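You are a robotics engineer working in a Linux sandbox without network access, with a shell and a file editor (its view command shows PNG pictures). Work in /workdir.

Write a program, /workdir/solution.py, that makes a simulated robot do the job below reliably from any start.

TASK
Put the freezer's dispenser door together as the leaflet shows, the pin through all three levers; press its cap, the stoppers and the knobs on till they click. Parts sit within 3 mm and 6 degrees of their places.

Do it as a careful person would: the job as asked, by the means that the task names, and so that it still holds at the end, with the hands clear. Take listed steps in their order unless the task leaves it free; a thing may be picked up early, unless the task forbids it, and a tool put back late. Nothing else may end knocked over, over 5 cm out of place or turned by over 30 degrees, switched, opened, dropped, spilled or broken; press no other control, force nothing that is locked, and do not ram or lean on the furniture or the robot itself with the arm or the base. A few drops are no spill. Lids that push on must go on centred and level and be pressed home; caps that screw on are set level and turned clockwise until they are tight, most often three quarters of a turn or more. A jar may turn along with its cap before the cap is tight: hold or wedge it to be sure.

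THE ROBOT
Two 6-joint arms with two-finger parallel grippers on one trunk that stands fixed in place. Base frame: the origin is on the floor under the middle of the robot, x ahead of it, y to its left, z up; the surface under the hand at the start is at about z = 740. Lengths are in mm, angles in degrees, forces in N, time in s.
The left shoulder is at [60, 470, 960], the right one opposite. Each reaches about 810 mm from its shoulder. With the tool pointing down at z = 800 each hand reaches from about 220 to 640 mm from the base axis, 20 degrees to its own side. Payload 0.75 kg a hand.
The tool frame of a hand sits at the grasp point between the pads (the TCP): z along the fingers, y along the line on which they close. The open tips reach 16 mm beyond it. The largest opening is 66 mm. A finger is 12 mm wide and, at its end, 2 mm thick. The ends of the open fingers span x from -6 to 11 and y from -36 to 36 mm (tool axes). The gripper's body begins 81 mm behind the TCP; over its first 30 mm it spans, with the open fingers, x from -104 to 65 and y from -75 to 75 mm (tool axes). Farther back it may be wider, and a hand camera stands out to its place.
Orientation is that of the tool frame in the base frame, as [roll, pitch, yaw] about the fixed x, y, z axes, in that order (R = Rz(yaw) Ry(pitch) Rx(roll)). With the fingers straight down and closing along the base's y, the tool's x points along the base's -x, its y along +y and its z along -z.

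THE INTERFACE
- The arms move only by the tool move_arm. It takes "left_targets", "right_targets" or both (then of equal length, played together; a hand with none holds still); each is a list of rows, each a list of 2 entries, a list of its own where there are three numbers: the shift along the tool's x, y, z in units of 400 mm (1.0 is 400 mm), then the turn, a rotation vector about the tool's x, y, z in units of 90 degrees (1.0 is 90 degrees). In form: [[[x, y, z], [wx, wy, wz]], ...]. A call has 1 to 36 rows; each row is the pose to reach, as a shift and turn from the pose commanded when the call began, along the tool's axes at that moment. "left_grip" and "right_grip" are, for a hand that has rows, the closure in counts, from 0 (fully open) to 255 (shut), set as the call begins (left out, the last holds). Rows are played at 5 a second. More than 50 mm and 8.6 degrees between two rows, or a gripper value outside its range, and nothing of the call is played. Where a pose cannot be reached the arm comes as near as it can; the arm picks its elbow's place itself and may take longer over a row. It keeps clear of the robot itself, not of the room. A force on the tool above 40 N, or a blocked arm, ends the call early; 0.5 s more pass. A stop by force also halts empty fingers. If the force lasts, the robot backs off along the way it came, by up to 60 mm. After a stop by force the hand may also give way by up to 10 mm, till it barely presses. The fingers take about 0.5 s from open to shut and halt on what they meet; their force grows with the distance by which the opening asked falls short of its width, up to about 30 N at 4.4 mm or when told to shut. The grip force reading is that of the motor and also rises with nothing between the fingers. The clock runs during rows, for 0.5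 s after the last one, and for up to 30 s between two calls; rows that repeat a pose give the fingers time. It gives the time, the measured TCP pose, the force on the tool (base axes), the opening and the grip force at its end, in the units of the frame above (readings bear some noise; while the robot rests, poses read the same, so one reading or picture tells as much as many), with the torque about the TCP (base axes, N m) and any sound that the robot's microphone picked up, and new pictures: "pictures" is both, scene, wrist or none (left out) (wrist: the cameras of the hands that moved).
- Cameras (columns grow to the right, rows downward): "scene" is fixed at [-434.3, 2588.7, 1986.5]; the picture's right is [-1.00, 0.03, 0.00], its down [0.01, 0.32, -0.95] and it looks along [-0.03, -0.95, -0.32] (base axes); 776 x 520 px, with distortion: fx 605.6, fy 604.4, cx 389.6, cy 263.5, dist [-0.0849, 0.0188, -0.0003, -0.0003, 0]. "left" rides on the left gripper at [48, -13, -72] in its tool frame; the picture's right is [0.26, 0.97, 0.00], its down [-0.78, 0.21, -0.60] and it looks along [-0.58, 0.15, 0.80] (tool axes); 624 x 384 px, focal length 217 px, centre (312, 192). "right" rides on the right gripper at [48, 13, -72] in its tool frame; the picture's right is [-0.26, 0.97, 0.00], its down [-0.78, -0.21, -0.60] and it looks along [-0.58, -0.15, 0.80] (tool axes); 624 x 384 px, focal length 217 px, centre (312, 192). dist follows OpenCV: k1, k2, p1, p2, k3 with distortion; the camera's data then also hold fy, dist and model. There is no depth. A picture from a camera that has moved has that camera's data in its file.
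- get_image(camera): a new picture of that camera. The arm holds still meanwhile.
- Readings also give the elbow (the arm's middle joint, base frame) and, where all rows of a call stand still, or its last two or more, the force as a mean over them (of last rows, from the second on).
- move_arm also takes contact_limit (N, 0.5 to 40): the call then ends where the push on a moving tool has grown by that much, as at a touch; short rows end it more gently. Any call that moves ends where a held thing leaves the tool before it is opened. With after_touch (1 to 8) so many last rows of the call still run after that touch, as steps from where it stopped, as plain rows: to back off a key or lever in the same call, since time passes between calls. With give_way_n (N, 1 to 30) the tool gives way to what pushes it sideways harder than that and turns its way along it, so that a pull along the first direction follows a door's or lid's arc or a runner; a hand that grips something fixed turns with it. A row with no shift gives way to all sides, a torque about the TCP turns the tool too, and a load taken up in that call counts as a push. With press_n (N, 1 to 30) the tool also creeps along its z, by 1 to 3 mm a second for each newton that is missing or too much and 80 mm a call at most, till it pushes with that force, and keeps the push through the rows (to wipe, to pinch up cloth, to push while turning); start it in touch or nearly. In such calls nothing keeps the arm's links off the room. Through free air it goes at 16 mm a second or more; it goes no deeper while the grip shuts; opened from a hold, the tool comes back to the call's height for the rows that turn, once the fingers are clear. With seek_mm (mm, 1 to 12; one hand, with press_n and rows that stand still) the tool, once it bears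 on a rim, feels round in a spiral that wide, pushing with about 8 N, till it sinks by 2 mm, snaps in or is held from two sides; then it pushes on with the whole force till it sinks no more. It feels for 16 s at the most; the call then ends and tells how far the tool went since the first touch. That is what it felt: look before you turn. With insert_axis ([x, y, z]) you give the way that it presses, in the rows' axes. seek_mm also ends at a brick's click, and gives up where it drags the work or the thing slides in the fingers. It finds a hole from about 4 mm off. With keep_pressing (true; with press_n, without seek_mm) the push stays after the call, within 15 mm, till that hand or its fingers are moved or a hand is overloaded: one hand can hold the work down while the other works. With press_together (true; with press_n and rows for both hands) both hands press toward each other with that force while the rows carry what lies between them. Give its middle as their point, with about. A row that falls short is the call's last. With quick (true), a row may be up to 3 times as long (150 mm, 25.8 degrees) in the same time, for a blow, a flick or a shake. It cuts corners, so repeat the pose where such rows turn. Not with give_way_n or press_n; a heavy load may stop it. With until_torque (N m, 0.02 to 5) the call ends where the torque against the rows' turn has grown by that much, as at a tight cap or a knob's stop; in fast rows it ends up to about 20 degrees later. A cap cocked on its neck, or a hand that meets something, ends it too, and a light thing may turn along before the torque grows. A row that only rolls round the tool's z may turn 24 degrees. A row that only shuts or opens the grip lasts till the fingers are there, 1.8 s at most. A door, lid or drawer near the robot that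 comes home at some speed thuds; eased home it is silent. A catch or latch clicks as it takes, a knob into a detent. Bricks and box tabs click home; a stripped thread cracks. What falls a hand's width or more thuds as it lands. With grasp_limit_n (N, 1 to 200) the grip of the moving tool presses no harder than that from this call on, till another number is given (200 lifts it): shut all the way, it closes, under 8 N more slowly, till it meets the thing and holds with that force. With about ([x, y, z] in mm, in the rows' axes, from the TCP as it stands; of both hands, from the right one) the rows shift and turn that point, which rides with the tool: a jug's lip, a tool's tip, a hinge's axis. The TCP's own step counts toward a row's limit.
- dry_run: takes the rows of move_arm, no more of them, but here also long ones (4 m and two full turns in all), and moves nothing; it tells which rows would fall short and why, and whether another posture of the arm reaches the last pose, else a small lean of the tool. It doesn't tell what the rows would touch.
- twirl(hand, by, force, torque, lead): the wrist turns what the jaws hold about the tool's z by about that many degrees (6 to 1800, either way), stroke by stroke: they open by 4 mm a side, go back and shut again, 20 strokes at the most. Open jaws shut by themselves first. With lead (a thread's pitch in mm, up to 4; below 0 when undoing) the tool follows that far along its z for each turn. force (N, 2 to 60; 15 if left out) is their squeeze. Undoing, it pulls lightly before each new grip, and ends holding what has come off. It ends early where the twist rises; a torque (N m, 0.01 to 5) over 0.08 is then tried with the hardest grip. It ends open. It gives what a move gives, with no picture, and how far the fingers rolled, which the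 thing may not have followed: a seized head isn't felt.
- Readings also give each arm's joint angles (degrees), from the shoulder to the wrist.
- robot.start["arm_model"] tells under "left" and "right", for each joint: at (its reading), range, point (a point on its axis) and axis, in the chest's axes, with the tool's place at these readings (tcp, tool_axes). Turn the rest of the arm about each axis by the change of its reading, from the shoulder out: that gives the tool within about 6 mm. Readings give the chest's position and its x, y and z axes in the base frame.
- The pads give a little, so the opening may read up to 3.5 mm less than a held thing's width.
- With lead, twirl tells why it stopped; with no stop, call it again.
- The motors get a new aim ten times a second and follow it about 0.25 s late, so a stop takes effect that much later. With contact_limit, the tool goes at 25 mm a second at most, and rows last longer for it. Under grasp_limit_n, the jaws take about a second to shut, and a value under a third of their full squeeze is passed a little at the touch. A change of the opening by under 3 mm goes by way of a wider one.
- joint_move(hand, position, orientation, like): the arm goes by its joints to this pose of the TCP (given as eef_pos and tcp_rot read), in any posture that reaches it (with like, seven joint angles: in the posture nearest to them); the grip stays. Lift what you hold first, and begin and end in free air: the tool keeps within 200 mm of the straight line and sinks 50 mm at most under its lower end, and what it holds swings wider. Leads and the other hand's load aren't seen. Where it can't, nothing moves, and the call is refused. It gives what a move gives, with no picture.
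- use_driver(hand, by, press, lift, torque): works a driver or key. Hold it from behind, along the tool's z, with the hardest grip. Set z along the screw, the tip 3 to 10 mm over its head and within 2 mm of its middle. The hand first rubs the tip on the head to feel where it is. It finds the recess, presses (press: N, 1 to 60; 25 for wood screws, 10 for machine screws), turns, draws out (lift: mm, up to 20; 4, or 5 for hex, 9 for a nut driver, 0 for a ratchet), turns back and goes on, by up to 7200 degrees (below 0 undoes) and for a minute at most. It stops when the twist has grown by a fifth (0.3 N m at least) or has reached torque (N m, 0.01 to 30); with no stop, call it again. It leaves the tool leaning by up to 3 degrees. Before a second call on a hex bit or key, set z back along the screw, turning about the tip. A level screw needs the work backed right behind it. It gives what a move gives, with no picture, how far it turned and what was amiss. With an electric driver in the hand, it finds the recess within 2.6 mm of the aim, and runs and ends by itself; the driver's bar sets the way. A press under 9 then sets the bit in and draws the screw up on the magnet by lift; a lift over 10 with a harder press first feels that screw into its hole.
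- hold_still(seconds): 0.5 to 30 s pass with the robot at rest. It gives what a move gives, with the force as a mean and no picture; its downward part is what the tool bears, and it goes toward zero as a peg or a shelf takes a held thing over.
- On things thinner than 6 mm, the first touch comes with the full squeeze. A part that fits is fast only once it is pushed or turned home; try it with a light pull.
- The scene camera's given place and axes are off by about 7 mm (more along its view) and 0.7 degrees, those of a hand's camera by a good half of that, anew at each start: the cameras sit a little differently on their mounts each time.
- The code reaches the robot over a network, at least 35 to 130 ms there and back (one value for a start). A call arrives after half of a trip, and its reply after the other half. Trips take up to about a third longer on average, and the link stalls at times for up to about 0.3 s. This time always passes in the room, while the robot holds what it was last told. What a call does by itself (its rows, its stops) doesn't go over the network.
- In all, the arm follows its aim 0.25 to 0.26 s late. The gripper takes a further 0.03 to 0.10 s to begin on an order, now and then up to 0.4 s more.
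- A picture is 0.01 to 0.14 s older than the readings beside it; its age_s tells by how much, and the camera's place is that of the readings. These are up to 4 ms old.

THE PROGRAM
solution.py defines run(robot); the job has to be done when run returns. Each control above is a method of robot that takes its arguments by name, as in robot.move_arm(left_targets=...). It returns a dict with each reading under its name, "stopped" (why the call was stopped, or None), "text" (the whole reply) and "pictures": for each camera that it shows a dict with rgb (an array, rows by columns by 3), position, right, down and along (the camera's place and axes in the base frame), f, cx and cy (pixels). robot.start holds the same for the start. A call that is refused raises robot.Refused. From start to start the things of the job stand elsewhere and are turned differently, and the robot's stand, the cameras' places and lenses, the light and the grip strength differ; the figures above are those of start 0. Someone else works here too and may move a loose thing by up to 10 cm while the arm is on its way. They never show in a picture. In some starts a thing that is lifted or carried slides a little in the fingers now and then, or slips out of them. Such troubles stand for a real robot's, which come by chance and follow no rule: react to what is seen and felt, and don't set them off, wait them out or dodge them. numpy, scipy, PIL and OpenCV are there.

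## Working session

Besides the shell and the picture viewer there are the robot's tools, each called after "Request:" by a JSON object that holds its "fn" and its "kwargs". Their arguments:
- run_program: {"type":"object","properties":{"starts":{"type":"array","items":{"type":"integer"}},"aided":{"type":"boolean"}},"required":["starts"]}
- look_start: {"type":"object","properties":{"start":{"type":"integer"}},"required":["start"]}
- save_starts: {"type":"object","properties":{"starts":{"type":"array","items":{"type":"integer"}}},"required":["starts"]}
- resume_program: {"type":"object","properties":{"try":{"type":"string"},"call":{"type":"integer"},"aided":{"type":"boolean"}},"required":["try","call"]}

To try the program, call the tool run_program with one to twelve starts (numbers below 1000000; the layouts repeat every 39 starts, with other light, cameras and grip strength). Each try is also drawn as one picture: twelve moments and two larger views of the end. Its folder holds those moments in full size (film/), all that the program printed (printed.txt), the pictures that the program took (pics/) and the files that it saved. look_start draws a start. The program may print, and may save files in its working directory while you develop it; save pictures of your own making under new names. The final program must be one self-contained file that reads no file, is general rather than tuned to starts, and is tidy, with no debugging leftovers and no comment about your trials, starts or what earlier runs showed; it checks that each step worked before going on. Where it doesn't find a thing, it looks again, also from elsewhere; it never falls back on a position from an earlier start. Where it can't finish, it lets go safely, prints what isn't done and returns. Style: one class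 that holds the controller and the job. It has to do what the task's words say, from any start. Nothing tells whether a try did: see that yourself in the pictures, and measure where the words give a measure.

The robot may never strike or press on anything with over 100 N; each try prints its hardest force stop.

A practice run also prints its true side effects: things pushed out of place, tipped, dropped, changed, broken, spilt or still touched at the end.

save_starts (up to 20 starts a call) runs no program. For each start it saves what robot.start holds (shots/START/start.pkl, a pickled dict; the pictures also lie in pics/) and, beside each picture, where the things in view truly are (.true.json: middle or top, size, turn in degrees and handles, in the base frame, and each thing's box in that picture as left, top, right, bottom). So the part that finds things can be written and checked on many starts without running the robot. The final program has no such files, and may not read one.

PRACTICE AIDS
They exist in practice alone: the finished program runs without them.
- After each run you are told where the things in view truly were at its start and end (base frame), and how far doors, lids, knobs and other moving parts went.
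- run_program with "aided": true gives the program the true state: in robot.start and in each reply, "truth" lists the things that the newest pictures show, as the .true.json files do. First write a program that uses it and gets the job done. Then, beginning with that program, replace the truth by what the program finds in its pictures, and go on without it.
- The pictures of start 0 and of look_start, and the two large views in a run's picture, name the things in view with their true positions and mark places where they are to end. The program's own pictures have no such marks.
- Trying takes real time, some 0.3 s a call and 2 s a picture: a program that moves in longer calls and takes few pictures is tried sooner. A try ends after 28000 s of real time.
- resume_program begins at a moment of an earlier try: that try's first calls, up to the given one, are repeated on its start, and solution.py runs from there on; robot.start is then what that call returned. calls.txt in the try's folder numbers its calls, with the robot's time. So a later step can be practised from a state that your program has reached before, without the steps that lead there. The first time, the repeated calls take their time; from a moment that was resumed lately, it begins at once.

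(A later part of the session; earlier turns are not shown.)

Request:
{"fn": "run_program", "kwargs": {"starts": [93,104,106,97,83,128,55,57], "aided": true}}

```text
start 93: the program ran to its end; ended at 1131 s after 618 calls; force stops 0; side effects: none; picture: runs/027_start93/film.png
truly, at the start (base frame, mm): draw valve middle [742.0, 285.0, 784.0], turned -6.0 degrees; draw lever middle [471.0, 401.0, 785.0], turned 69.0 degrees; twist valve middle [625.0, 326.0, 784.0], turned -9.0 degrees; draw lever middle [692.0, 235.0, 785.0], turned 90.0 degrees; draw valve middle [351.0, 259.0, 784.0], turned -85.0 degrees; draw lever middle [567.0, 447.0, 785.0], turned -70.0 degrees; pivot pin middle [395.0, -176.0, 762.0], turned 0.0 degrees; lever knob middle [716.0, -325.0, 761.0], turned 163.0 degrees; lever knob middle [487.0, -275.0, 761.0], turned -17.0 degrees; prime stopper middle [494.0, -363.0, 764.0], turned -107.0 degrees; prime stopper middle [474.0, -128.0, 764.0], turned -57.0 degrees; pin cap middle [565.0, 369.0, 752.0], turned 50.0 degrees; dispenser door middle [519.0, 50.0, 809.0], turned -90.0 degrees
truly, at the end (base frame, mm): draw valve middle [520.0, -5.0, 828.0], turned 11.0 degrees; draw lever middle [502.0, 50.0, 891.0], turned -89.0 degrees; twist valve middle [520.0, 50.0, 828.0], turned -16.0 degrees; draw lever middle [502.0, -5.0, 891.0], turned -90.0 degrees; draw valve middle [520.0, 105.0, 828.0], turned -86.0 degrees; draw lever middle [502.0, 105.0, 891.0], turned -90.0 degrees; lever knob middle [494.0, 50.0, 942.0], turned -45.0 degrees; lever knob middle [494.0, -5.0, 942.0], turned -27.0 degrees; prime stopper middle [528.0, -34.0, 840.0], turned -43.0 degrees; prime stopper middle [528.0, 134.0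, 840.0], turned -138.0 degrees; pin cap middle [486.0, 140.0, 857.0], turned -180.0 degrees
The door is put together.
off: 0 0 0 0 0 2 2 2 1 1 0 0 0
calls 618 pics 124 cpu 207

start 104: the program ran to its end; ended at 2270 s after 1195 calls; force stops 0; side effects: none; picture: runs/027_start104/film.png
truly, at the start (base frame, mm): draw valve middle [425.0, 133.0, 784.0], turned 135.0 degrees; draw lever middle [377.0, 214.0, 785.0], turned -110.0 degrees; twist valve middle [414.0, 55.0, 784.0], turned -159.0 degrees; draw lever middle [402.0, 400.0, 785.0], turned -106.0 degrees; draw valve middle [680.0, 276.0, 784.0], turned -166.0 degrees; draw lever middle [597.0, 230.0, 785.0], turned 99.0 degrees; pivot pin middle [395.0, -276.0, 762.0], turned 0.0 degrees; lever knob middle [631.0, -113.0, 761.0], turned 125.0 degrees; lever knob middle [651.0, -50.0, 761.0], turned 55.0 degrees; lever knob middle [612.0, -398.0, 761.0], turned 18.0 degrees; prime stopper middle [349.0, -124.0, 764.0], turned 151.0 degrees; prime stopper middle [603.0, 21.0, 764.0], turned -101.0 degrees; pin cap middle [482.0, 192.0, 752.0], turned 92.0 degrees; dispenser door middle [519.0, -50.0, 809.0], turned -90.0 degrees
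truly, at the end (base frame, mm): draw valve middle [521.0, -105.0, 828.0], turned 80.0 degrees; draw lever middle [502.0, -50.0, 891.0], turned -90.0 degrees; twist valve middle [520.0, -50.0, 828.0], turned 170.0 degrees; draw lever middle [502.0, 5.0, 891.0], turned -90.0 degrees; draw valve middle [520.0, 4.0, 828.0], turned -158.0 degrees; draw lever middle [502.0, -106.0, 891.0], turned -90.0 degrees; pivot pin middle [486.0, -55.0, 857.0], turned 0.0 degrees; lever knob middle [494.0, 5.0, 942.0], turned 97.0 degrees; lever knob middle [494.0, -50.0, 942.0], turned 67.0 degrees; lever knob middle [371.0, 32.0, 761.0], turned 46.0 degrees; prime stopper middle [528.0, 34.0, 840.0], turned 145.0 degrees; prime stopper middle [528.0, -134.0, 840.0], turned 33.0 degrees; pin cap middle [486.0, 40.0, 857.0], turned -180.0 degrees
right stopper: the fingers missed the part
right stopper: the fingers missed the part
brown knob: the part doesn't go in
brown knob: the part doesn't go in
brown knob: the part doesn't go in
brown knob: the part doesn't go in
brown knob: the part doesn't go in
brown knob: the part doesn't go in
Not done: brown knob
off: 1 0 1 0 0 2 2 2 1 1 0 0 18/179!
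calls 1195 pics 239 cpu 596

start 106: the program ran to its end; ended at 1177 s after 652 calls; force stops 0; side effects: none; picture: runs/027_start106/film.png
truly, at the start (base frame, mm): draw valve middle [613.0, 340.0, 784.0], turned -166.0 degrees; draw lever middle [710.0, 467.0, 785.0], turned 101.0 degrees; twist valve middle [404.0, 166.0, 784.0], turned 92.0 degrees; draw lever middle [381.0, 9.0, 785.0], turned -110.0 degrees; draw valve middle [385.0, 462.0, 784.0], turned -142.0 degrees; draw lever middle [507.0, 298.0, 785.0], turned -163.0 degrees; pivot pin middle [395.0, -176.0, 762.0], turned 0.0 degrees; lever knob middle [333.0, -142.0, 761.0], turned 105.0 degrees; lever knob middle [602.0, -156.0, 761.0], turned 163.0 degrees; lever knob middle [488.0, -298.0, 761.0], turned -170.0 degrees; prime stopper middle [638.0, -9.0, 764.0], turned 83.0 degrees; prime stopper middle [785.0, -341.0, 764.0], turned 12.0 degrees; pin cap middle [607.0, 283.0, 752.0], turned -26.0 degrees; dispenser door middle [519.0, 50.0, 809.0], turned -90.0 degrees
truly, at the end (base frame, mm): draw valve middle [521.0, 105.0, 828.0], turned 178.0 degrees; draw lever middle [502.0, -5.0, 891.0], turned -90.0 degrees; twist valve middle [521.0, 50.0, 828.0], turned 108.0 degrees; draw lever middle [501.0, 50.0, 891.0], turned -90.0 degrees; draw valve middle [520.0, -5.0, 828.0], turned 172.0 degrees; draw lever middle [502.0, 105.0, 891.0], turned -90.0 degrees; lever knob middle [494.0, 105.0, 942.0], turned 128.0 degrees; lever knob middle [493.0, 50.0, 942.0], turned 160.0 degrees; lever knob middle [494.0, -5.0, 942.0], turned -178.0 degrees; prime stopper middle [528.0, -34.0, 840.0], turned 126.0 degrees; prime stopper middle [528.0, 134.0, 840.0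], turned 36.0 degrees; pin cap middle [486.0, 140.0, 858.0], turned 0.0 degrees
The door is put together.
off: 1 1 0 0 0 2 1 2 1 0 0 1 0
calls 652 pics 127 cpu 227

start 97: the program ran to its end; ended at 1271 s after 704 calls; force stops 0; side effects: none; picture: runs/027_start97/film.png
truly, at the start (base frame, mm): draw valve middle [453.0, 298.0, 784.0], turned -144.0 degrees; draw lever middle [606.0, 234.0, 785.0], turned -69.0 degrees; twist valve middle [630.0, 91.0, 784.0], turned -25.0 degrees; draw lever middle [522.0, 256.0, 785.0], turned 4.0 degrees; draw valve middle [369.0, 46.0, 784.0], turned 160.0 degrees; draw lever middle [662.0, 19.0, 785.0], turned -138.0 degrees; pivot pin middle [395.0, -326.0, 762.0], turned 0.0 degrees; lever knob middle [678.0, -171.0, 761.0], turned 45.0 degrees; lever knob middle [651.0, -56.0, 761.0], turned -42.0 degrees; lever knob middle [570.0, -463.0, 761.0], turned 112.0 degrees; prime stopper middle [355.0, -107.0, 764.0], turned 150.0 degrees; prime stopper middle [605.0, -267.0, 764.0], turned -27.0 degrees; pin cap middle [376.0, 103.0, 752.0], turned 70.0 degrees; dispenser door middle [519.0, -100.0, 809.0], turned -90.0 degrees
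truly, at the end (base frame, mm): draw valve middle [521.0, -155.0, 828.0], turned 148.0 degrees; draw lever middle [502.0, -100.0, 891.0], turned -90.0 degrees; twist valve middle [520.0, -100.0, 828.0], turned -32.0 degrees; draw lever middle [502.0, -46.0, 891.0], turned -90.0 degrees; draw valve middle [520.0, -45.0, 828.0], turned 123.0 degrees; draw lever middle [503.0, -155.0, 891.0], turned -90.0 degrees; pivot pin middle [486.0, -107.0, 857.0], turned 0.0 degrees; lever knob middle [494.0, -46.0, 942.0], turned 69.0 degrees; lever knob middle [494.0, -100.0, 942.0], turned -30.0 degrees; lever knob middle [495.0, -155.0, 942.0], turned 153.0 degrees; prime stopper middle [528.0, -16.0, 840.0], turned 143.0 degrees; pin cap middle [486.0, -10.0, 857.0], turned -180.0 degrees; dispenser door middle [519.0, -100.0, 809.0], turned -90.0 degrees
right valve: the part slipped out of the fingers
The door is put together.
off: 0 0 1 0 0 2 2 3 3 1! 1 0 1
calls 704 pics 141 cpu 239

start 83: the program ran to its end; ended at 1237 s after 712 calls; force stops 0; side effects: none; picture: runs/027_start83/film.png
truly, at the start (base frame, mm): draw valve middle [589.0, 228.0, 784.0], turned 62.0 degrees; draw lever middle [428.0, 458.0, 785.0], turned -139.0 degrees; twist valve middle [505.0, 480.0, 784.0], turned 165.0 degrees; draw lever middle [441.0, 251.0, 785.0], turned -100.0 degrees; draw valve middle [654.0, 100.0, 784.0], turned -113.0 degrees; draw lever middle [642.0, 9.0, 785.0], turned 174.0 degrees; pivot pin middle [395.0, -176.0, 762.0], turned 0.0 degrees; lever knob middle [749.0, -306.0, 761.0], turned -26.0 degrees; lever knob middle [622.0, -266.0, 761.0], turned -56.0 degrees; lever knob middle [330.0, -103.0, 761.0], turned 8.0 degrees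; prime stopper middle [407.0, -27.0, 764.0], turned -96.0 degrees; prime stopper middle [687.0, -113.0, 764.0], turned 3.0 degrees; pin cap middle [639.0, 249.0, 752.0], turned 21.0 degrees; dispenser door middle [519.0, 50.0, 809.0], turned -90.0 degrees
truly, at the end (base frame, mm): draw valve middle [521.0, 105.0, 828.0], turned 62.0 degrees; draw lever middle [502.0, 49.0, 891.0], turned -90.0 degrees; twist valve middle [521.0, 50.0, 828.0], turned 142.0 degrees; draw lever middle [503.0, 105.0, 891.0], turned -90.0 degrees; draw valve middle [521.0, -5.0, 828.0], turned -72.0 degrees; draw lever middle [502.0, -5.0, 891.0], turned -89.0 degrees; pivot pin middle [486.0, 45.0, 857.0], turned 0.0 degrees; lever knob middle [495.0, 105.0, 942.0], turned 0.0 degrees; lever knob middle [494.0, 49.0, 942.0], turned -53.0 degrees; lever knob middle [494.0, -5.0, 942.0], turned 27.0 degrees; prime stopper middle [528.0, 134.0, 840.0], turned 8.0 degrees; prime stopper middle [528.0, -34.0, 840.0], turned 68.0 degrees; pin cap middle [486.0, 140.0, 857.0], turned -180.0 degrees
right lever: the fingers missed the part
cap: the part isn't where it was
The door is put together.
off: 1 1 1 0 0 3 2 2 1 1 1 1 0
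calls 712 pics 154 cpu 208

start 128: the program ran to its end; ended at 1034 s after 584 calls; force stops 0; side effects: none; picture: runs/027_start128/film.png
truly, at the start (base frame, mm): draw valve middle [332.0, 19.0, 784.0], turned 0.0 degrees; draw lever middle [497.0, 216.0, 785.0], turned -145.0 degrees; twist valve middle [438.0, 242.0, 784.0], turned -97.0 degrees; draw lever middle [442.0, 323.0, 785.0], turned -35.0 degrees; draw valve middle [292.0, -32.0, 784.0], turned 58.0 degrees; draw lever middle [337.0, -90.0, 785.0], turned 85.0 degrees; pivot pin middle [345.0, -326.0, 762.0], turned 0.0 degrees; lever knob middle [614.0, -355.0, 761.0], turned 68.0 degrees; lever knob middle [429.0, -402.0, 761.0], turned 40.0 degrees; lever knob middle [633.0, -289.0, 761.0], turned -156.0 degrees; prime stopper middle [322.0, -195.0, 764.0], turned -61.0 degrees; prime stopper middle [619.0, -143.0, 764.0], turned 20.0 degrees; pin cap middle [555.0, -50.0, 752.0], turned 20.0 degrees; dispenser door middle [469.0, -100.0, 809.0], turned -90.0 degrees
truly, at the end (base frame, mm): draw valve middle [470.0, -156.0, 828.0], turned -31.0 degrees; draw lever middle [452.0, -156.0, 891.0], turned -90.0 degrees; twist valve middle [470.0, -100.0, 828.0], turned -50.0 degrees; draw lever middle [451.0, -46.0, 891.0], turned -90.0 degrees; draw valve middle [470.0, -45.0, 828.0], turned 24.0 degrees; draw lever middle [452.0, -100.0, 891.0], turned -90.0 degrees; pivot pin middle [436.0, -105.0, 857.0], turned 0.0 degrees; lever knob middle [443.0, -46.0, 942.0], turned 107.0 degrees; lever knob middle [444.0, -100.0, 942.0], turned 70.0 degrees; lever knob middle [444.0, -156.0, 942.0], turned -131.0 degrees; prime stopper middle [478.0, -16.0,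 840.0], turned -37.0 degrees; prime stopper middle [478.0, -184.0, 840.0], turned 108.0 degrees; pin cap middle [436.0, -10.0, 857.0], turned -180.0 degrees; dispenser door middle [469.0, -100.0, 809.0], turned -90.0 degrees
The door is put together.
off: 0 0 1 0 0 1 2 2 1 1 1 0 1
calls 584 pics 117 cpu 218

start 55: the program ran to its end; ended at 1061 s after 590 calls; force stops 0; side effects: none; picture: runs/027_start55/film.png
truly, at the start (base frame, mm): draw valve middle [661.0, 215.0, 784.0], turned 56.0 degrees; draw lever middle [416.0, 148.0, 785.0], turned -48.0 degrees; twist valve middle [436.0, 273.0, 784.0], turned 42.0 degrees; draw lever middle [438.0, 61.0, 785.0], turned -22.0 degrees; draw valve middle [570.0, -101.0, 784.0], turned 148.0 degrees; draw lever middle [372.0, -129.0, 785.0], turned -148.0 degrees; pivot pin middle [345.0, -376.0, 762.0], turned 0.0 degrees; lever knob middle [443.0, -377.0, 761.0], turned 19.0 degrees; lever knob middle [390.0, -540.0, 761.0], turned -134.0 degrees; lever knob middle [571.0, -279.0, 761.0], turned -163.0 degrees; prime stopper middle [615.0, -211.0, 764.0], turned -17.0 degrees; pin cap middle [272.0, -167.0, 752.0], turned 17.0 degrees; dispenser door middle [469.0, -150.0, 809.0], turned -90.0 degrees
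truly, at the end (base frame, mm): draw valve middle [471.0, -205.0, 828.0], turned -16.0 degrees; draw lever middle [452.0, -206.0, 891.0], turned -90.0 degrees; twist valve middle [471.0, -150.0, 828.0], turned -36.0 degrees; draw lever middle [453.0, -150.0, 891.0], turned -90.0 degrees; draw valve middle [470.0, -96.0, 828.0], turned 170.0 degrees; draw lever middle [452.0, -96.0, 891.0], turned -90.0 degrees; pivot pin middle [436.0, -155.0, 857.0], turned 0.0 degrees; lever knob middle [444.0, -96.0, 942.0], turned 53.0 degrees; lever knob middle [445.0, -150.0, 942.0], turned -104.0 degrees; lever knob middle [444.0, -206.0, 942.0], turned 151.0 degrees; prime stopper middle [478.0, -234.0, 840.0], turned -106.0 degrees; prime stopper middle [478.0, -66.0, 840.0], turned -106.0 degrees; pin cap middle [436.0, -60.0, 857.0], turned -180.0 degrees; dispenser door middle [469.0, -150.0, 809.0], turned -90.0 degrees
The door is put together.
off: 1 1 1 0 0 2 3 2 1 1 1 1 1
calls 590 pics 120 cpu 404

start 57: the program ran to its end; ended at 998 s after 573 calls; force stops 0; side effects: none; picture: runs/027_start57/film.png
truly, at the start (base frame, mm): draw valve middle [348.0, 4.0, 784.0], turned -97.0 degrees; draw lever middle [526.0, 266.0, 785.0], turned -157.0 degrees; twist valve middle [268.0, 59.0, 784.0], turned 114.0 degrees; draw lever middle [466.0, 95.0, 785.0], turned -176.0 degrees; draw valve middle [295.0, -210.0, 784.0], turned 169.0 degrees; draw lever middle [271.0, 261.0, 785.0], turned 2.0 degrees; pivot pin middle [345.0, -376.0, 762.0], turned 0.0 degrees; lever knob middle [608.0, -456.0, 761.0], turned -93.0 degrees; lever knob middle [619.0, -130.0, 761.0], turned -140.0 degrees; lever knob middle [414.0, -427.0, 761.0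], turned 126.0 degrees; prime stopper middle [282.0, -169.0, 764.0], turned -86.0 degrees; prime stopper middle [624.0, -265.0, 764.0], turned 9.0 degrees; pin cap middle [539.0, 76.0, 752.0], turned 59.0 degrees; dispenser door middle [469.0, -150.0, 809.0], turned -90.0 degrees
truly, at the end (base frame, mm): draw valve middle [470.0, -94.0, 828.0], turned -119.0 degrees; draw lever middle [452.0, -149.0, 891.0], turned -90.0 degrees; twist valve middle [470.0, -150.0, 828.0], turned 74.0 degrees; draw lever middle [452.0, -94.0, 891.0], turned -90.0 degrees; draw valve middle [470.0, -204.0, 828.0], turned 130.0 degrees; draw lever middle [451.0, -204.0, 891.0], turned -90.0 degrees; pivot pin middle [436.0, -154.0, 857.0], turned 0.0 degrees; lever knob middle [444.0, -94.0, 942.0], turned -54.0 degrees; lever knob middle [444.0, -149.0, 942.0], turned -132.0 degrees; lever knob middle [443.0, -204.0, 942.0], turned 152.0 degrees; prime stopper middle [478.0, -234.0, 840.0], turned 153.0 degrees; prime stopper middle [478.0, -66.0, 840.0], turned 49.0 degrees; dispenser door middle [469.0, -150.0, 809.0], turned -90.0 degrees
brown knob: the part isn't where it was
The door is put together.
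off: 1 0 1 0 0 2 2 1 1 1 1 1 1
calls 573 pics 133 cpu 194
```

```bash
cd /workdir; grep -v "cand\|BEST\|leaflet\| door \| push \| fit \|SWEEP\|STROKE\|lined" runs/027_start104/notes.txt | cut -c1-330 | awk '{ if ($2=="FOUND") print; else print substr($0,1,120)}' | head -110
```

```text
[32] mount 0.74 [ 52.  -15.7 -80.3]
[32] mount 0.74 [ 50.4  14.2 -75. ]
[53] FOUND door(516,-46) leaf(740,40) foot(740,40) bloc(798,-624) hold(544,-305) crad(394,-282) valv(674,283) valv(409,59) valv(418,137) stop(346,-121) stop(598,26) pin(393,-175) cap(476,196) knob(628,-108) knob(647,-44) knob(611,-392) leve(377,408) leve(607,238) leve(355,223)
[53] PLAN steel left 15.41 [606.8 238.1] tilt 50.1 lean 0.07 head -74.7 gap 25 [-9.1 33.3 28.9]
[62] GRIP 7.4 [-0.8  0.4 -0.4  0.  -0.   0.3] [-5.8, 1.1, 1.3] [-10.6  44.5  80.5 -63.   46.4 107. ]
[85] RELAY [665.7 466.9 739.6] up 1.0
[97] PLAN steel right 14.14 [354.8 223. ] tilt 50.12 lean 0.05 head 68.41 gap 25 [-12.7 -32.1  28.9]
[107] GRIP 7.4 [-0.8  0.8 -0.1  0.  -0.2 -0.1] [0.4, -2.4, 1.8] [65.  68.3 32.5  4.7 29.2 -4.3]
[122] RELAY [ 614.  -256.   739.6] up 1.0
[131] PLAN steel right 12.0 [ 614. -256.] tilt 40.0 lean 0.0 head -8.0 gap 25 [-28.6   4.   34.5]
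[137] GRIP 7.5 [-0.4  0.8 -0.5  0.   0.3  0.6] [-5.2, -2.1, 1.9] [ 27.3  41.3  80.7 -45.   33.   72.5]
[155] RELAY [ 663.2 -285.7  739.6] up 1.0
[163] PLAN white left 1.18 [673.6 282.8] tilt 30.15 lean -0.05 head -16.01 gap 25 [-21.7   6.3  38.9]
[172] GRIP 22.9 [-0.3  0.3  0.3  0.1 -0.1 -0.1] [1.7, -1.1, 0.1] [-18.4  47.8  64.7   2.8  33.7  -1.9]
[198] RESULT left valve [-0.1 -0.1  0.3  0.1  0.3 -0. ] False
[198] PLAN blue right 0.37 [409.   58.7] tilt 20.08 lean -0.08 head 55.96 gap 25 [ -8.7 -12.8  42.3]
[211] GRIP 22.5 [-0.4  0.2 -0.1  0.1 -0.   0. ] [4.7, 6.5, 2.2] [56.  53.3 51.  -0.2 55.8  2.5]
[243] RESULT middle valve [ 0.1  0.1 -0.9 -0.5  0.8  0. ] False
[243] PLAN white right 2.56 [418.3 136.8] tilt 40.07 lean -0.03 head 56.0 gap 25 [-16.2 -24.   34.4]
[250] GRIP 22.7 [-0.3 -0.2  0.  -0.   0.1  0.1] [-6.8, -8.6, 1.4] [59.5 59.  46.6 -4.6 35.   8.9]
[276] RESULT right valve [ 0.1 -0.  -0.1  0.   1.   0. ] False
[276] PLAN red left 3.49 [ 345.7 -121.4] tilt 30.01 lean 0.05 head -63.99 gap 25 [-9.9 20.2 39. ]
[284] GRIP 16.4 [-1.1 -0.4  0.2  0.  -0.3 -0.4] [-1.1, 1.6, 0.8] [-65.6  55.7  57.7   2.2  32.7  -1. ]
[305] RESULT left stopper [-0.  -0.   0.3 -0.   0.2  0. ] True
[305] PLAN red left 19.14 [597.9  58.1] tilt 39.97 lean 0.01 head -72.0 gap 4.98 [-8.9 27.5 34.5]
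[308] PLAN red left 25.46 [596.1  47.9] tilt 39.93 lean 0.02 head -80.0 gap 2.87 [-5.  28.4 34.5]
[314] GRIP 29.5 [-13.7   4.1 -11.6  -0.7  -1.1   1.1] [-9.7, 5.9, 2.8] [-31.1  67.3  35.2 -36.2  50.4  67.5]
[315] RECOVER
[349] FOUND door(516,-46) leaf(740,44) foot(740,44) bloc(784,-622) hold(544,-305) crad(394,-282) stop(596,50) pin(393,-175) cap(476,196) knob(615,-139) knob(674,-102) knob(612,-392) leve(378,409) leve(668,468) leve(666,-285)
[349] PLAN steel left 10.57 [668.4 467.9] tilt 40.03 lean 0.12 head -64.49 gap 25 [-12.5  26.1  34.5]
[358] GRIP 11.2 [ 1.7  0.3  0.6 -0.1 -0.1 -0.3] [5.3, 2.3, 3.0] [ 10.9  51.9  60.4 -42.9  60.   94.8]
[379] RELAY [ 377.7 -133.1  739.6] up 1.0
[389] PLAN red left 11.85 [595.7  82. ] tilt 29.99 lean 0.02 head -56.0 gap 11.43 [-12.6  18.6  39. ]
[397] GRIP 30.4 [-7.8  6.  -9.5 -0.3 -1.2 -0.5] [-2.9, 2.0, -0.6] [-34.2  58.2  50.4 -15.1  39.5  32. ]
[398] RECOVER
[431] FOUND door(516,-46) leaf(740,36) foot(740,36) bloc(784,-624) hold(544,-305) crad(394,-282) stop(593,74) pin(393,-175) cap(476,196) knob(615,-139) knob(674,-103) knob(611,-392U) leve(378,408) leve(376,-133) leve(666,-285)
[431] PLAN red left 17.01 [592.7  73.7] tilt 50.03 lean 0.01 head -88.0 gap 11.14 [-1.2 34.5 28.9]
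[438] GRIP 16.3 [0.1 0.5 0.3 0.  0.1 0.1] [-5.6, 3.3, 3.0] [-26.   67.1  43.7 -53.7  52.7  90.4]
[440] RELAY [364. -40. 740.] up 1.0
[449] PLAN red right 1.9 [364. -40.] tilt 10.0 lean 0.0 head 56.0 gap 25 [-4.4 -6.5 44.3]
[462] GRIP 16.5 [-0.3 -0.8  0.3  0.1 -0.   0. ] [-1.4, -0.5, 2.5] [54.  41.  81.7  0.4 47.4  0.3]
[481] RESULT right stopper [-0.1 -0.  -1.6  0.  -0.2  0. ] True
[481] PLAN steel left 0.63 [378.1 408.3] tilt 19.89 lean -0.01 head -54.9 gap 25 [-8.8 12.5 42.3]
[491] GRIP 11.2 [-0.6 -0.   0.5 -0.  -0.3  0. ] [-0.1, -0.1, 8.0] [ -3.2  14.5 135.4 -42.   19.6  92.9]
[515] RESULT left lever [ 0.3 -0.6  0.2  0.  -0.4 -0.5] False
[515] PLAN steel right 0.56 [ 666.1 -285. ] tilt 19.98 lean -0.12 head 23.97 gap 25 [-14.1  -6.2  42.3]
[523] GRIP 11.0 [-0.8 -0.2  0.4 -0.1  0.1  0. ] [-11.5, -4.3, 1.2] [15.5 59.5 46.7  3.8 54.3 -8.1]
[549] RESULT middle lever [ 0.6  0.2 -0.  -0.  -0.2  0. ] False
[549] PLAN steel right 0.83 [ 375.9 -132.9] tilt 9.81 lean 0.21 head -79.74 gap 25 [-1.5  7.5 44.3]
[555] GRIP 11.1 [ 0.3  0.3  0.8 -0.2  0.  -0.3] [-2.1, -0.5, 3.8] [ 49.9  37.9  87.7  -8.7  61.1 136.4]
[581] RESULT right lever [ 0.1 -0.5 -0.1 -0.1 -0.1  0.1] False
[581] PLAN steel right 4.35 [ 393.1 -175.1] tilt 19.72 lean -0.01 head -89.24 gap 10.82 [  0.2 -15.2  42.4]
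[589] GRIP 7.3 [ 1.1  0.5  0.8  0.1  0.  -0.3] [-5.4, -2.2, 5.3] [ 15.7  26.1 120.6  36.4  33.5  76.5]
[648] RESULT pin [-0.  -0.  -0.6  0.1  0.   0. ] False
[648] PLAN green left 3.18 [476.1 195.8] tilt 20.0 lean 0.0 head -32.0 gap 9.41 [-13.1   8.2  42.3]
[658] GRIP 18.9 [-1.   0.9 -0.8 -0.2 -0.1  0. ] [-0.2, 0.4, 0.5] [-34.9  36.  100.7   4.2  19.5  -3.8]
[691] RESULT cap [-0.3 -0.1 -3.4  0.  -0.3  0. ] True
[691] PLAN cream right 5.37 [ 614.9 -138.6] tilt 50.03 lean -0.01 head 79.96 gap 9.3 [ -6.  -34.   28.9]
[700] GRIP 22.9 [ 0.2  0.1  1.  -0.1 -0.2  0.3] [-4.4, -1.0, 1.4] [ 17.9  62.2  56.4  60.6  51.2 -95.4]
[718] RESULT cream knob [-0.  -0.3 -0.1 -0.3 -0.2 -0. ] True
[718] PLAN pink right 7.44 [ 674.4 -102.5] tilt 39.99 lean 0.01 head 32.48 gap 7.01 [ 0.  0. 45.]
[724] GRIP 22.8 [ 0.4 -0.1  0.4  0.   0.   0.4] [-10.7, -6.2, 2.8] [29.8 66.8 41.2  2.6 32.1 -1.3]
[741] RESULT pink knob [ 0.8  0.4 -0.5 -0.1  0.1  0. ] True
[741] PLAN brown right 15.68 [ 611.  -391.5] tilt 40.04 lean -0.05 head 110.16 gap 11.81 [-10.3  27.1  34.5]
[756] GRIP 23.4 [ 2.8 -3.6 -3.6  0.6 -0.   0.4] [5.9, 2.6, -0.2] [ 21.6  56.4  62.8 -43.5  68.5 -67. ]
[758] RELAY [ 460. -424.  782.] up -1.0
[766] PLAN brown right 15.39 [ 460. -424.] tilt 40.0 lean -0.0 head 8.0 gap 23.76 [28.6  4.  34.5]
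[775] GRIP 23.3 [-0.  -0.4 -1.1  0.1 -0.2 -0.1] [7.4, 0.1, -0.3] [  5.9  57.3  61.5  -0.7 101.2   0.3]
[777] RELAY [ 549.5 -588.   750.9] up 0.0
[786] PLAN brown right 8.16 [ 549.5 -588. ] tilt 37.6 lean -0.0 head 72.0 gap 5.92 [ 8.5 26.1 35.7]
[795] GRIP 21.9 [ 0.9 -0.2 -1.   0.  -0.3  0.4] [6.4, 0.3, -0.4] [  2.6  57.1  64.6 -35.3  76.6 -52.7]
[850] RECOVER
[904] RECOVER
[943] RELAY [ 580. -544.  740.] up 1.0
[952] PLAN brown right 0.01 [ 580. -544.] tilt 10.0 lean 0.0 head 8.0 gap 15.84 [-7.7 -1.1 44.3]
[961] GRIP 22.2 [-1.3 -0.  -0.6 -0.1 -0.1  0.4] [-3.9, 0.7, -0.1] [ -9.9  42.1  81.6   4.4  47.  -17.7]
[977] RECOVER
[1048] RECOVER
[1109] RECOVER
[1186] RELAY [364.  32. 740.] up 1.0
```

```bash
cd /workdir; awk '/RESULT pin/{f=1} f{print} /PLAN cream/{exit}' runs/027_start97/notes.txt | grep -v "cand\|BEST\|leaflet\| door " | cut -c1-130 | head -120; grep heard runs/027_start97/texts.txt
```

```text
[495] RESULT pin [-0.  -0.  -0.6  0.1 -0.1 -0. ] False
[495] PLAN green left 3.19 [379.1 103.9] tilt 20.02 lean 0.02 head -47.99 gap 9.32 [-10.3  11.4  42.3]
[499] fit green 0.68 60.0 0.64 [ 0.9  0.4 -0.9 -0.  -0.  -0. ]
[502] GRIP 18.8 [-1.5  0.7  0.7 -0.  -0.2  0.1] [-3.7, 4.0, 2.2] [-51.2  34.9 103.5   6.2  21.   -3.7]
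[504] fit green 0.56 40.0 2.22 [ 1.2 -0.1  1.4 -0.7 -0.7 -0.2]
[508] push 0 5.87 [-0.8, 0.2, 0.8] [-1.  -5.9 -0.4]
[509] push 0 5.6 [-6.3, -5.9, 4.0] [ 0.7 -5.6 -1. ]
[510] push 8 5.7 [0.9, -10.7, -4.3] [ 0.7 -5.7 -1.1]
[511] push 16 5.8 [0.7, -18.3, -5.2] [ 0.6 -5.8 -1. ]
[513] push 24 6.0 [-1.4, 0.0, 0.1] [ 0.6 -6.  -1.2]
[514] fit steel 0.43 12.21 0.1 [-0.1 -0.  -0.9 -0.  -0.1  0. ]
[514] fit green 0.63 41.0 0.17 [-0.1  0.2  0.2 -0.2 -0.1  0. ]
[517] fit steel 0.42 6.0 0.03 [ 0.1 -0.  -0.   0.   0.1 -0. ]
[517] fit green 0.56 41.0 0.12 [-0.1 -0.   0.2 -0.2 -0.   0. ]
[517] lined [ 0.3  3.7 -0.4]
[518] push 0 7.13 [-4.7, 4.0, 1.9] [-1.1  7.1 -1. ]
[519] push 0 3.24 [-5.5, 3.8, 3.0] [-1.   3.2 -0.4]
[520] push 0 -0.14 [-6.1, 3.4, 2.9] [-0.8 -0.1 -0.6]
[521] push 0 -0.34 [-4.8, 4.1, 2.5] [-0.7 -0.3 -0.3]
[522] push 0 2.65 [-6.8, 6.0, 2.0] [ 0.3  2.7 -0.9]
[523] push 0 2.45 [-6.0, 6.2, 2.7] [ 0.5  2.5 -0.9]
[524] push 7 0.84 [2.1, 7.1, -1.8] [-0.8  0.8 -0.7]
[525] push 7 0.77 [-6.7, 12.7, 1.8] [-0.7  0.8 -0.7]
[526] push 14 -0.41 [-5.6, 18.1, 2.4] [-0.2 -0.4 -0.3]
[532] fit steel 0.16 12.52 1.49 [-0.1  0.1  0.2 -0.6 -1.3  0. ]
[532] fit green 0.64 43.0 0.84 [ 0.  -0.  -2.9  0.1 -0.2 -0. ]
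[532] RESULT cap [ 0.  -0.  -2.9  0.1 -0.2 -0. ] False
[539] push 0 7.37 [0.4, -0.5, -4.3] [ 0.7 -7.4  0.6]
[540] push 0 7.39 [-3.4, -3.0, 2.8] [ 1.8 -7.4  0.5]
[541] push 8 6.58 [-4.9, -10.0, 4.1] [ 1.5 -6.6  0.3]
[542] push 16 6.66 [-3.8, -18.1, 3.8] [ 1.5 -6.7  0.2]
[544] push 24 6.96 [-2.1, 0.0, 1.1] [ 1.5 -6.9  0.4]
[549] push 0 2.0 [-6.8, 6.4, 4.2] [2.  2.  0.6]
[550] push 0 1.86 [1.6, 1.3, -3.8] [1.8 1.9 0.6]
[551] push 5 1.35 [3.0, 3.7, -2.1] [1.4 1.4 0.4]
[552] push 10 0.04 [0.3, 8.4, -0.8] [0.8 0.1 0.4]
[557] fit steel 0.36 6.55 0.11 [ 0.  -0.  -0.   0.   0.4  0. ]
[557] fit green 0.63 29.02 1.08 [-0.5  0.  -2.5  0.1 -0.2 -0. ]
[557] RESULT cap [-0.5  0.  -2.5  0.1 -0.2 -0. ] False
[561] push 0 7.54 [-2.4, -1.0, 0.0] [ 0.7 -7.5  0.5]
[562] push 0 7.57 [1.2, -3.6, -1.4] [ 1.4 -7.6  0.3]
[563] push 8 6.66 [0.8, -9.7, -0.8] [ 1.1 -6.7  0.4]
[564] push 16 6.75 [-4.3, -18.9, 4.4] [ 1.1 -6.7  0.4]
[566] push 24 7.05 [-1.2, -0.1, 0.4] [ 1.2 -7.   0.5]
[575] push 0 1.89 [-6.2, 5.9, 3.2] [2.4 1.9 0.5]
[576] push 0 1.72 [4.9, -3.0, -5.0] [2.1 1.7 0.7]
[577] push 5 1.22 [-0.2, 5.5, -0.5] [1.5 1.2 0.3]
[578] push 10 0.88 [-4.0, 11.7, 3.3] [1.3 0.9 0.2]
[579] push 15 -0.03 [0.7, 14.5, -5.3] [ 0.9 -0.   0. ]
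[584] fit steel 0.34 7.32 0.16 [ 0.   0.  -0.  -0.   0.5  0. ]
[584] fit green 0.69 40.47 0.67 [-0.5  0.1 -1.1  0.1 -0.3 -0. ]
[584] RESULT cap [-0.5  0.1 -1.1  0.1 -0.3 -0. ] False
[589] push 0 7.33 [-0.9, -1.9, -2.8] [ 0.3 -7.3  0.7]
[590] push 0 7.37 [1.2, -3.4, -1.7] [ 1.  -7.4  0. ]
[591] push 8 6.86 [-3.7, -10.4, 2.5] [ 0.9 -6.9  0.1]
[592] push 16 6.96 [-5.7, -19.3, 3.0] [ 0.9 -7.   0.1]
[594] push 24 7.17 [0.0, -0.4, -2.6] [ 0.9 -7.2 -0.3]
[598] push 0 2.92 [-7.8, 6.9, 4.3] [0.8 2.9 0.2]
[599] push 0 2.63 [-6.5, 6.8, 3.7] [1.  2.6 0.2]
[600] push 5 1.45 [-3.3, 7.7, 2.9] [0.5 1.5 0.5]
[601] push 5 1.34 [1.1, 5.6, -1.1] [0.6 1.3 0.4]
[602] push 10 -0.03 [1.2, 8.9, -2.6] [ 0.3 -0.   0.5]
[607] fit steel 0.3 7.37 0.08 [ 0.  -0.  -0.   0.   0.3 -0. ]
[607] fit green 0.69 41.3 0.7 [-0.5  0.1 -1.1  0.  -0.4 -0. ]
[607] RESULT cap [-0.5  0.1 -1.1  0.  -0.4 -0. ] False
[607] PLAN cream right 3.56 [ 683.5 -168.4] tilt 29.99 lean 0.02 head 23.9 gap 13.18 [ 0.  0. 45.]
[293] TEXT heard: snap
[319] TEXT heard: snap
[632] TEXT heard: snap
[655] TEXT heard: snap
[681] TEXT heard: snap
```

```bash
cd /workdir; grep -h -v "joints allow\|heard" runs/027_*/texts.txt | sed 's/^\[[0-9]*\] TEXT //; s/[0-9.]\+/N/g' | sort | uniq -c | sort -rn | head -20; grep "^\[51[0-4]\]" runs/027_start97/texts.txt; for r in runs/02[247]_*; do echo $r $(grep -c . $r/printed.txt) $(grep "slipped\|shifted\|keep still" $r/printed.txt | cut -c1-60 | tr '\n' ';'); done; for r in runs/027_*; do echo $r; awk '/PLAN green/{f=1} f{print} /RESULT cap/{if(f)exit}' $r/notes.txt | grep "push [12][0-9]" | cut -c1-80; done
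```

```text
    157 stops so far: N
      4 stopped in row N (right hand): the arm was blocked (hand on something outside); the commanded pose is now the measured one
      1 stopped in row N (left hand): the held thing left the tool; the commanded pose is now the measured one
[510] TEXT right joints allow a turn about the tool's z of: [200.0, -150.0]
[511] TEXT right joints allow a turn about the tool's z of: [200.0, -150.0]
[512] TEXT right joints allow a turn about the tool's z of: [200.0, -150.0]
[512] TEXT stops so far: 1
[512] TEXT stopped in row 4 (right hand): the arm was blocked (hand on something outside); the commanded pose is now the measured one
[513] TEXT stops so far: 1
runs/022_start41 4 middle lever: the part slipped out of the fingers;
runs/022_start46 3
runs/022_start47 3
runs/022_start48 3
runs/022_start49 3
runs/022_start50 9
runs/024_start81 3
runs/024_start82 10 right valve: the part slipped out of the fingers;
runs/024_start84 4
runs/024_start88 4
runs/024_start90 3
runs/024_start92 4
runs/024_start94 11 right valve: the part slipped out of the fingers;
runs/024_start95 3
runs/027_start104 11
runs/027_start106 3
runs/027_start128 3
runs/027_start55 3
runs/027_start57 4
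runs/027_start83 5
runs/027_start93 3
runs/027_start97 4 right valve: the part slipped out of the fingers;
runs/027_start104
[669] push 16 4.81 [-4.7, -20.0, -0.5] [-0.1 -4.8 -1.1]
[670] push 24 4.71 [-3.6, -24.5, 0.3] [-0.1 -4.7 -1.1]
[685] push 14 1.11 [1.1, 14.3, -1.1] [-0.1  1.1 -0.5]
runs/027_start106
[510] push 16 4.18 [1.4, -15.9, -3.6] [ 1.7 -4.2 -0.2]
[511] push 24 4.18 [-3.5, -24.1, -1.6] [ 1.7 -4.2 -0.3]
runs/027_start128
[460] push 16 3.59 [5.0, -15.1, -4.2] [ 1.  -3.6  1.2]
[461] push 24 3.38 [0.6, -25.9, 3.6] [ 0.8 -3.4  0.8]
runs/027_start55
[454] push 16 3.43 [-4.4, -18.6, -2.4] [ 0.7 -3.4 -0.9]
[455] push 24 2.94 [-4.5, -25.7, -3.5] [ 0.9 -3.  -0.8]
runs/027_start57
[424] push 16 3.39 [-3.9, -19.1, -5.9] [-0.5 -3.4 -1.9]
[425] push 24 2.69 [-3.3, -24.0, -4.4] [-0.3 -2.7 -1.8]
runs/027_start83
[560] push 16 5.21 [-2.6, -20.6, -3.6] [ 0.5 -5.2 -1. ]
[561] push 24 5.31 [-4.2, -25.7, -1.9] [ 0.5 -5.3 -1. ]
runs/027_start93
[478] push 16 4.24 [-7.8, -20.8, 0.5] [ 1.1 -4.2 -0.6]
[479] push 24 3.84 [-3.9, -25.3, -0.6] [ 1.1 -3.8 -0.8]
[497] push 14 1.43 [5.3, 12.4, -3.8] [-0.3  1.4 -0.3]
runs/027_start97
[511] push 16 5.8 [0.7, -18.3, -5.2] [ 0.6 -5.8 -1. ]
[513] push 24 6.0 [-1.4, 0.0, 0.1] [ 0.6 -6.  -1.2]
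[526] push 14 -0.41 [-5.6, 18.1, 2.4] [-0.2 -0.4 -0.3]
```

```bash
cd /workdir; grep -v "cand\|BEST\|leaflet\| door \| push \|SWEEP\|STROKE\|lined" runs/027_start83/notes.txt | cut -c1-330 | awk '{ if ($2=="FOUND") print; else print substr($0,1,120)}' | grep -B9 -A3 RECOVER; echo; grep -v "cand\|BEST\|leaflet\| door \| push \|SWEEP\|STROKE\|lined" runs/027_start57/notes.txt | cut -c1-330 | awk '{ if ($2=="FOUND") print; else print substr($0,1,120)}' | grep -B4 -A3 RECOVER; grep FOUND runs/027_start57/notes.txt runs/027_start83/notes.txt| cut -c1-360
```

```text
[329] PLAN steel left 9.21 [653.5 597.9] tilt 10.0 lean 0.0 head 8.0 gap 25 [-7.7 -1.1 44.3]
[332] fit steel 0.64 258.91 0.9 [-3.3  0.8  0.3 -0.1  0.1  0.1]
[340] GRIP 10.9 [-0.1 -0.3 -0.5  0.1 -0.1 -0.1] [10.9, 2.5, -1.0] [10.7 57.8 48.2  1.3 63.6  4.5]
[342] fit steel 0.61 237.11 0.3 [ 0.2  0.2  0.5  0.4  0.2 -0.3]
[342] RELAY [389.5  -2.1 739.6] up 1.0
[345] fit steel 0.53 237.26 0.03 [ 0.  -0.2  0.4 -0.2 -0.1 -0. ]
[352] PLAN steel right 0.61 [389.5  -2.1] tilt 20.0 lean 0.0 head -24.0 gap 25 [-14.1   6.3  42.3]
[356] fit steel 0.6 261.17 0.26 [ 0.5  1.1 -0.4  0.1  0.1 -0.1]
[362] GRIP 24.2 [-1.4  1.6 -6.9 -1.2 -0.1  0.4] [3.9, 7.2, -1.9] [ 61.3  52.9  58.8 -22.9  68.5  94.1]
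[363] RECOVER
[398] FOUND door(522,53) leaf(740,-48) foot(740,-48) bloc(824,-530) hold(549,-206) crad(398,-183) pin(398,-76) cap(639,254) knob(755,-302) knob(627,-262) knob(333,-102) leve(389,-3)
[398] PLAN steel right 1.37 [389.3  -2.5] tilt 20.03 lean -0.01 head -47.94 gap 25 [-10.3  11.4  42.3]
[401] fit steel 0.61 220.92 1.18 [-0.4  1.4 -0.8  0.3 -0.  -0.1]
--
[442] GRIP 7.6 [ 1.  -0.3  0.6  0.  -0.  -0.4] [-4.2, -2.4, 2.9] [ 30.2  30.9 110.2  30.9  34.9  93.5]
[444] fit steel 0.59 41.0 0.37 [ 1.2 -1.1 -0.  -0.3 -0.4  0.1]
[448] fit steel 0.45 180.14 0.38 [-1.8 -0.  -1.  -0.1  0.6 -0. ]
[448] fit steel 0.46 180.51 0.14 [-1.9 -0.2 -0.9 -0.2  0.7 -0. ]
[454] fit steel 0.47 187.43 0.09 [-0.2 -0.1 -0.6 -0.  -0.1  0. ]
[501] fit steel 0.6 18.17 0.03 [-0.  -0.  -0.5  0.  -0.1 -0. ]
[501] RESULT pin [-0.  -0.  -0.5  0.  -0.1 -0. ] False
[501] PLAN green left 2.95 [639.4 254. ] tilt 20.01 lean 0.01 head -24.0 gap 9.57 [-14.1   6.3  42.3]
[505] fit green 0.01 60.0 0.0 [ 0.2 -0.   0.  -0.   0.  -0. ]
[505] RECOVER
[538] FOUND door(522,53) leaf(740,-44) foot(740,-44) bloc(809,-528) hold(549,-206) crad(399,-183) cap(656,322) knob(754,-301) knob(627,-262) knob(333,-101)
[538] PLAN green left 2.91 [655.6 322.1] tilt 20.01 lean 0.02 head -15.99 gap 9.66 [-14.8   4.2  42.3]
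[542] fit green 0.63 60.0 0.71 [ 0.6  0.4 -1.   0.  -0.  -0. ]

[490] fit pink 0.61 89.74 0.17 [-0.2  0.   0.2 -0.3  0.1  0.1]
[490] RESULT pink knob [-0.3  0.1  0.3 -0.3  0.1  0.1] True
[490] PLAN brown right 0.0 [ 404.1 -427.4] tilt 10.05 lean -0.06 head 6.61 gap 24.97 [-7.8 -0.9 44.3]
[493] fit brown 0.09 78.02 23.64 [ 12.3 -14.3   1.3   0.    0.   -0.8]
[493] RECOVER
[527] FOUND door(462,-151) leaf(684,-180) foot(684,-180) bloc(754,-734) hold(485,-410) crad(335,-386) knob(435,-474)
[527] PLAN brown right 0.0 [ 434.5 -473.5] tilt 10.07 lean 0.03 head 6.42 gap 24.62 [-7.8 -0.9 44.3]
[530] fit brown 0.6 82.38 0.71 [ 0.5 -0.8 -0.9 -0.   0.1 -0.5]
runs/027_start57/notes.txt:[53] FOUND door(462,-151) leaf(680,-188) foot(680,-188) bloc(752,-734) hold(485,-411) crad(336,-386) valv(341,4) valv(261,59) valv(287,-210) stop(275,-169) stop(616,-267) pin(337,-278) cap(532,74) knob(598,-458) knob(612,-133) knob(404,-427) leve(458,110) leve(266,245) leve(515,279)
runs/027_start57/notes.txt:[527] FOUND door(462,-151) leaf(684,-180) foot(684,-180) bloc(754,-734) hold(485,-410) crad(335,-386) knob(435,-474)
runs/027_start83/notes.txt:[53] FOUND door(522,54) leaf(740,-40) foot(740,-40) bloc(808,-524) hold(549,-206) crad(399,-183) valv(589,233) valv(503,484) valv(655,105) stop(692,-109) stop(409,-24) pin(398,-76) cap(639,254) knob(754,-301) knob(626,-262) knob(333,-101) leve(646,29) leve(425,257) leve(415,473)
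runs/027_start83/notes.txt:[398] FOUND door(522,53) leaf(740,-48) foot(740,-48) bloc(824,-530) hold(549,-206) crad(398,-183) pin(398,-76) cap(639,254) knob(755,-302) knob(627,-262) knob(333,-102) leve(389,-3)
runs/027_start83/notes.txt:[538] FOUND door(522,53) leaf(740,-44) foot(740,-44) bloc(809,-528) hold(549,-206) crad(399,-183) cap(656,322) knob(754,-301) knob(627,-262) knob(333,-101)
```

```bash
cd /workdir; cat mj.py; python mj.py 027_start83 353 364; python mj.py 027_start104 390 399
```

```text
# mj.py RUN FROM TO: joint-level view of the moves
from dev import *
L=pickle.load(open(glob.glob('runs/*'+sys.argv[1])[0]+'/log.pkl','rb')); a,b=map(int,sys.argv[2:4]); R={n:r for n,_,r in L['log']}
f=lambda v:' '.join('%5.1f'%x for x in v)
for m in L['moves']:
    if a<=m['n']<=b:
        g=m['path'][-1]; e=(forward(m['hand'],m['q'])-forward(m['hand'],g))[:3,3]
        print(m['n'],m['hand'][0],'%2d'%len(m['path']),'want',f(g-m['q0']),'| miss',f(m['q']-g),'| q-aim',f(m['q']-m['aim']),'| mm',f(e),'| F',f(R[m['n']][m['hand']+'_ft_force']),'' if m['done'] else 'STOP')
353 l 19 want  51.8 -73.8  68.9  -8.1  -0.6  62.5 | miss   0.0  -0.1  -0.2   0.3   0.2  -0.5 | q-aim  -0.2   0.7   0.2   0.3   0.3  -0.5 | mm   0.0   1.1   1.6 | F   4.1  -0.6   1.7 
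355 r 20 want  55.5  72.8 -64.3 -19.7   1.6  85.1 | miss   0.2  -0.2   0.1   0.7  -0.1  -0.4 | q-aim  -0.1   0.5   1.0   0.3   0.0  -0.1 | mm  -3.8   2.4   0.3 | F  -2.2  -4.2   1.3 
357 r  3 want  -1.0   1.7   0.8  -1.1  -2.5   0.7 | miss  -0.1  -0.4   0.9   0.9  -0.4  -0.5 | q-aim   0.2   0.3   0.6   0.5  -0.2  -0.2 | mm  -2.9  -1.2  -1.2 | F   0.2   2.6   2.2 
358 r  1 want   0.1   0.4  -0.9  -0.9   0.4   0.5 | miss  -0.1   0.2  -0.3   0.6  -0.1  -0.5 | q-aim  -0.4   0.5   1.1   0.5  -0.1  -0.3 | mm  -0.5   1.9  -0.7 | F  -4.0  -8.9   0.9 
359 r  1 want   0.1  -0.2   0.3  -0.6   0.1   0.5 | miss  -0.0  -0.2  -0.1   0.4  -0.0  -0.2 | q-aim  -0.4   2.2   0.1   0.4  -0.0  -0.2 | mm  -0.4   1.3   2.0 | F   5.6   8.6  -2.1 
360 r  3 want  -0.9   2.5   0.4  -0.7  -2.6   0.4 | miss   0.1   0.2   0.5   0.3   0.2   0.1 | q-aim   0.4   0.6   0.7   0.3   0.1   0.1 | mm  -3.6  -2.5  -5.0 | F  -1.9  -2.2   0.9 
361 r  1 want  -0.1  -0.2  -0.5  -0.3  -0.2  -0.1 | miss   0.1  -1.3   0.8  -0.1  -0.9   0.4 | q-aim   0.4   1.1   2.2  -0.0  -0.9   0.3 | mm   0.4   3.3   8.8 | F   4.4   8.4  -2.3 
362 r  1 want   0.0   0.0   0.0   0.0   0.0   0.0 | miss   0.0   0.1   0.3  -0.0  -0.0   0.1 | q-aim  -0.0   1.3   1.0   0.0  -0.0   0.1 | mm  -0.7  -1.4  -1.9 | F   3.9   7.2  -1.9 
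363 r  4 want   1.5  -2.7  -2.0   0.8   6.0  -0.9 | miss   0.2  -0.4  -0.8   0.1   0.5  -0.0 | q-aim  -0.2   1.8   0.4   0.2   0.5  -0.1 | mm  -0.3   3.6   8.0 | F  -0.6  -3.2  -1.1 
391 l 18 want  30.1   8.3 -11.3  -9.8  17.5  24.3 | miss   0.3   0.0  -0.2  -0.0   0.0   0.3 | q-aim  -0.1   0.7   1.0   0.3   0.2   0.1 | mm   2.6   2.2   0.7 | F  -7.8   5.9   1.4 
393 l  3 want  -1.6   4.6  -5.1   1.1   0.3  -2.4 | miss  -0.1  -0.1   0.1  -0.0  -0.1   0.4 | q-aim   0.3   0.6   1.2   0.3   0.1   0.3 | mm  -0.3  -1.1   1.2 | F  -8.0   6.7   1.6 
394 l  1 want   0.1   0.1  -0.1   0.0   0.1  -0.4 | miss  -0.0   0.1  -0.1  -0.0  -0.1   0.2 | q-aim  -0.4   0.7   0.6   0.2   0.1   0.1 | mm   0.2  -0.2  -0.8 | F  -3.9   2.5   1.0 
395 l  3 want  -0.5   4.9  -5.7   0.6   0.7  -1.1 | miss   0.4  -0.4  -1.3   0.3   1.0  -0.0 | q-aim   0.8   0.2  -0.1   0.5   1.1  -0.0 | mm   6.4   1.6  11.8 | F -10.1  10.8   9.5 
396 l  2 want  -0.4   0.4   1.3  -0.3  -1.0   0.0 | miss   0.5  -0.8  -0.4  -0.4  -0.0   0.0 | q-aim   0.9  -0.3  -0.4  -0.1   0.3  -0.0 | mm   6.2   1.5  11.7 | F  -4.2   4.2  12.6 
397 l  1 want   0.0   0.0   0.0   0.0   0.0   0.0 | miss   0.0  -0.1   0.0  -0.2   0.1   0.1 | q-aim   0.0   1.5   0.8   0.1   0.3   0.1 | mm  -0.1   0.2   0.6 | F  -2.9   2.0  -0.6 
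398 l  4 want   0.4  -8.0  10.0  -0.2  -0.7   1.4 | miss  -0.0  -0.2   0.3  -0.6  -0.5   0.1 | q-aim  -0.4   2.2   0.6  -0.3  -0.3   0.0 | mm  -0.2  -0.9   1.0 | F   8.8  -7.6  -2.3 
```

```bash
cd /workdir; ls runs/027_start104/*.pkl | head -30; cat blk3.py | head -40
```

```text
runs/027_start104/cp_map_349.pkl
runs/027_start104/cp_map_431.pkl
runs/027_start104/cp_map_53.pkl
runs/027_start104/cp_step0_198.pkl
runs/027_start104/cp_step10_718.pkl
runs/027_start104/cp_step11_741.pkl
runs/027_start104/cp_step1_243.pkl
runs/027_start104/cp_step2_276.pkl
runs/027_start104/cp_step3_305.pkl
runs/027_start104/cp_step4_481.pkl
runs/027_start104/cp_step5_515.pkl
runs/027_start104/cp_step6_549.pkl
runs/027_start104/cp_step7_581.pkl
runs/027_start104/cp_step8_648.pkl
runs/027_start104/cp_step9_691.pkl
runs/027_start104/log.pkl
import pickle,glob
from dev import *
for r,lo,hi in [('65',76,92),('65',130,143),('44',56,64),('58',78,90)]:
    L=pickle.load(open('runs/023_start'+r+'/log.pkl','rb')); e=L['errors']; print(r,e[:24])
    log={n:d for n,_,d in L['log']}
    for m in L['moves']:
        if lo<=m['n']<=hi: print('  ',m['n'],'want',m['path'][-1].round(1),'aim',m['aim'].round(1),'got',m['q'].round(1),log[m['n']][m['hand']+'_joint angles'][:4],m['sag'][1].round(1))
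```

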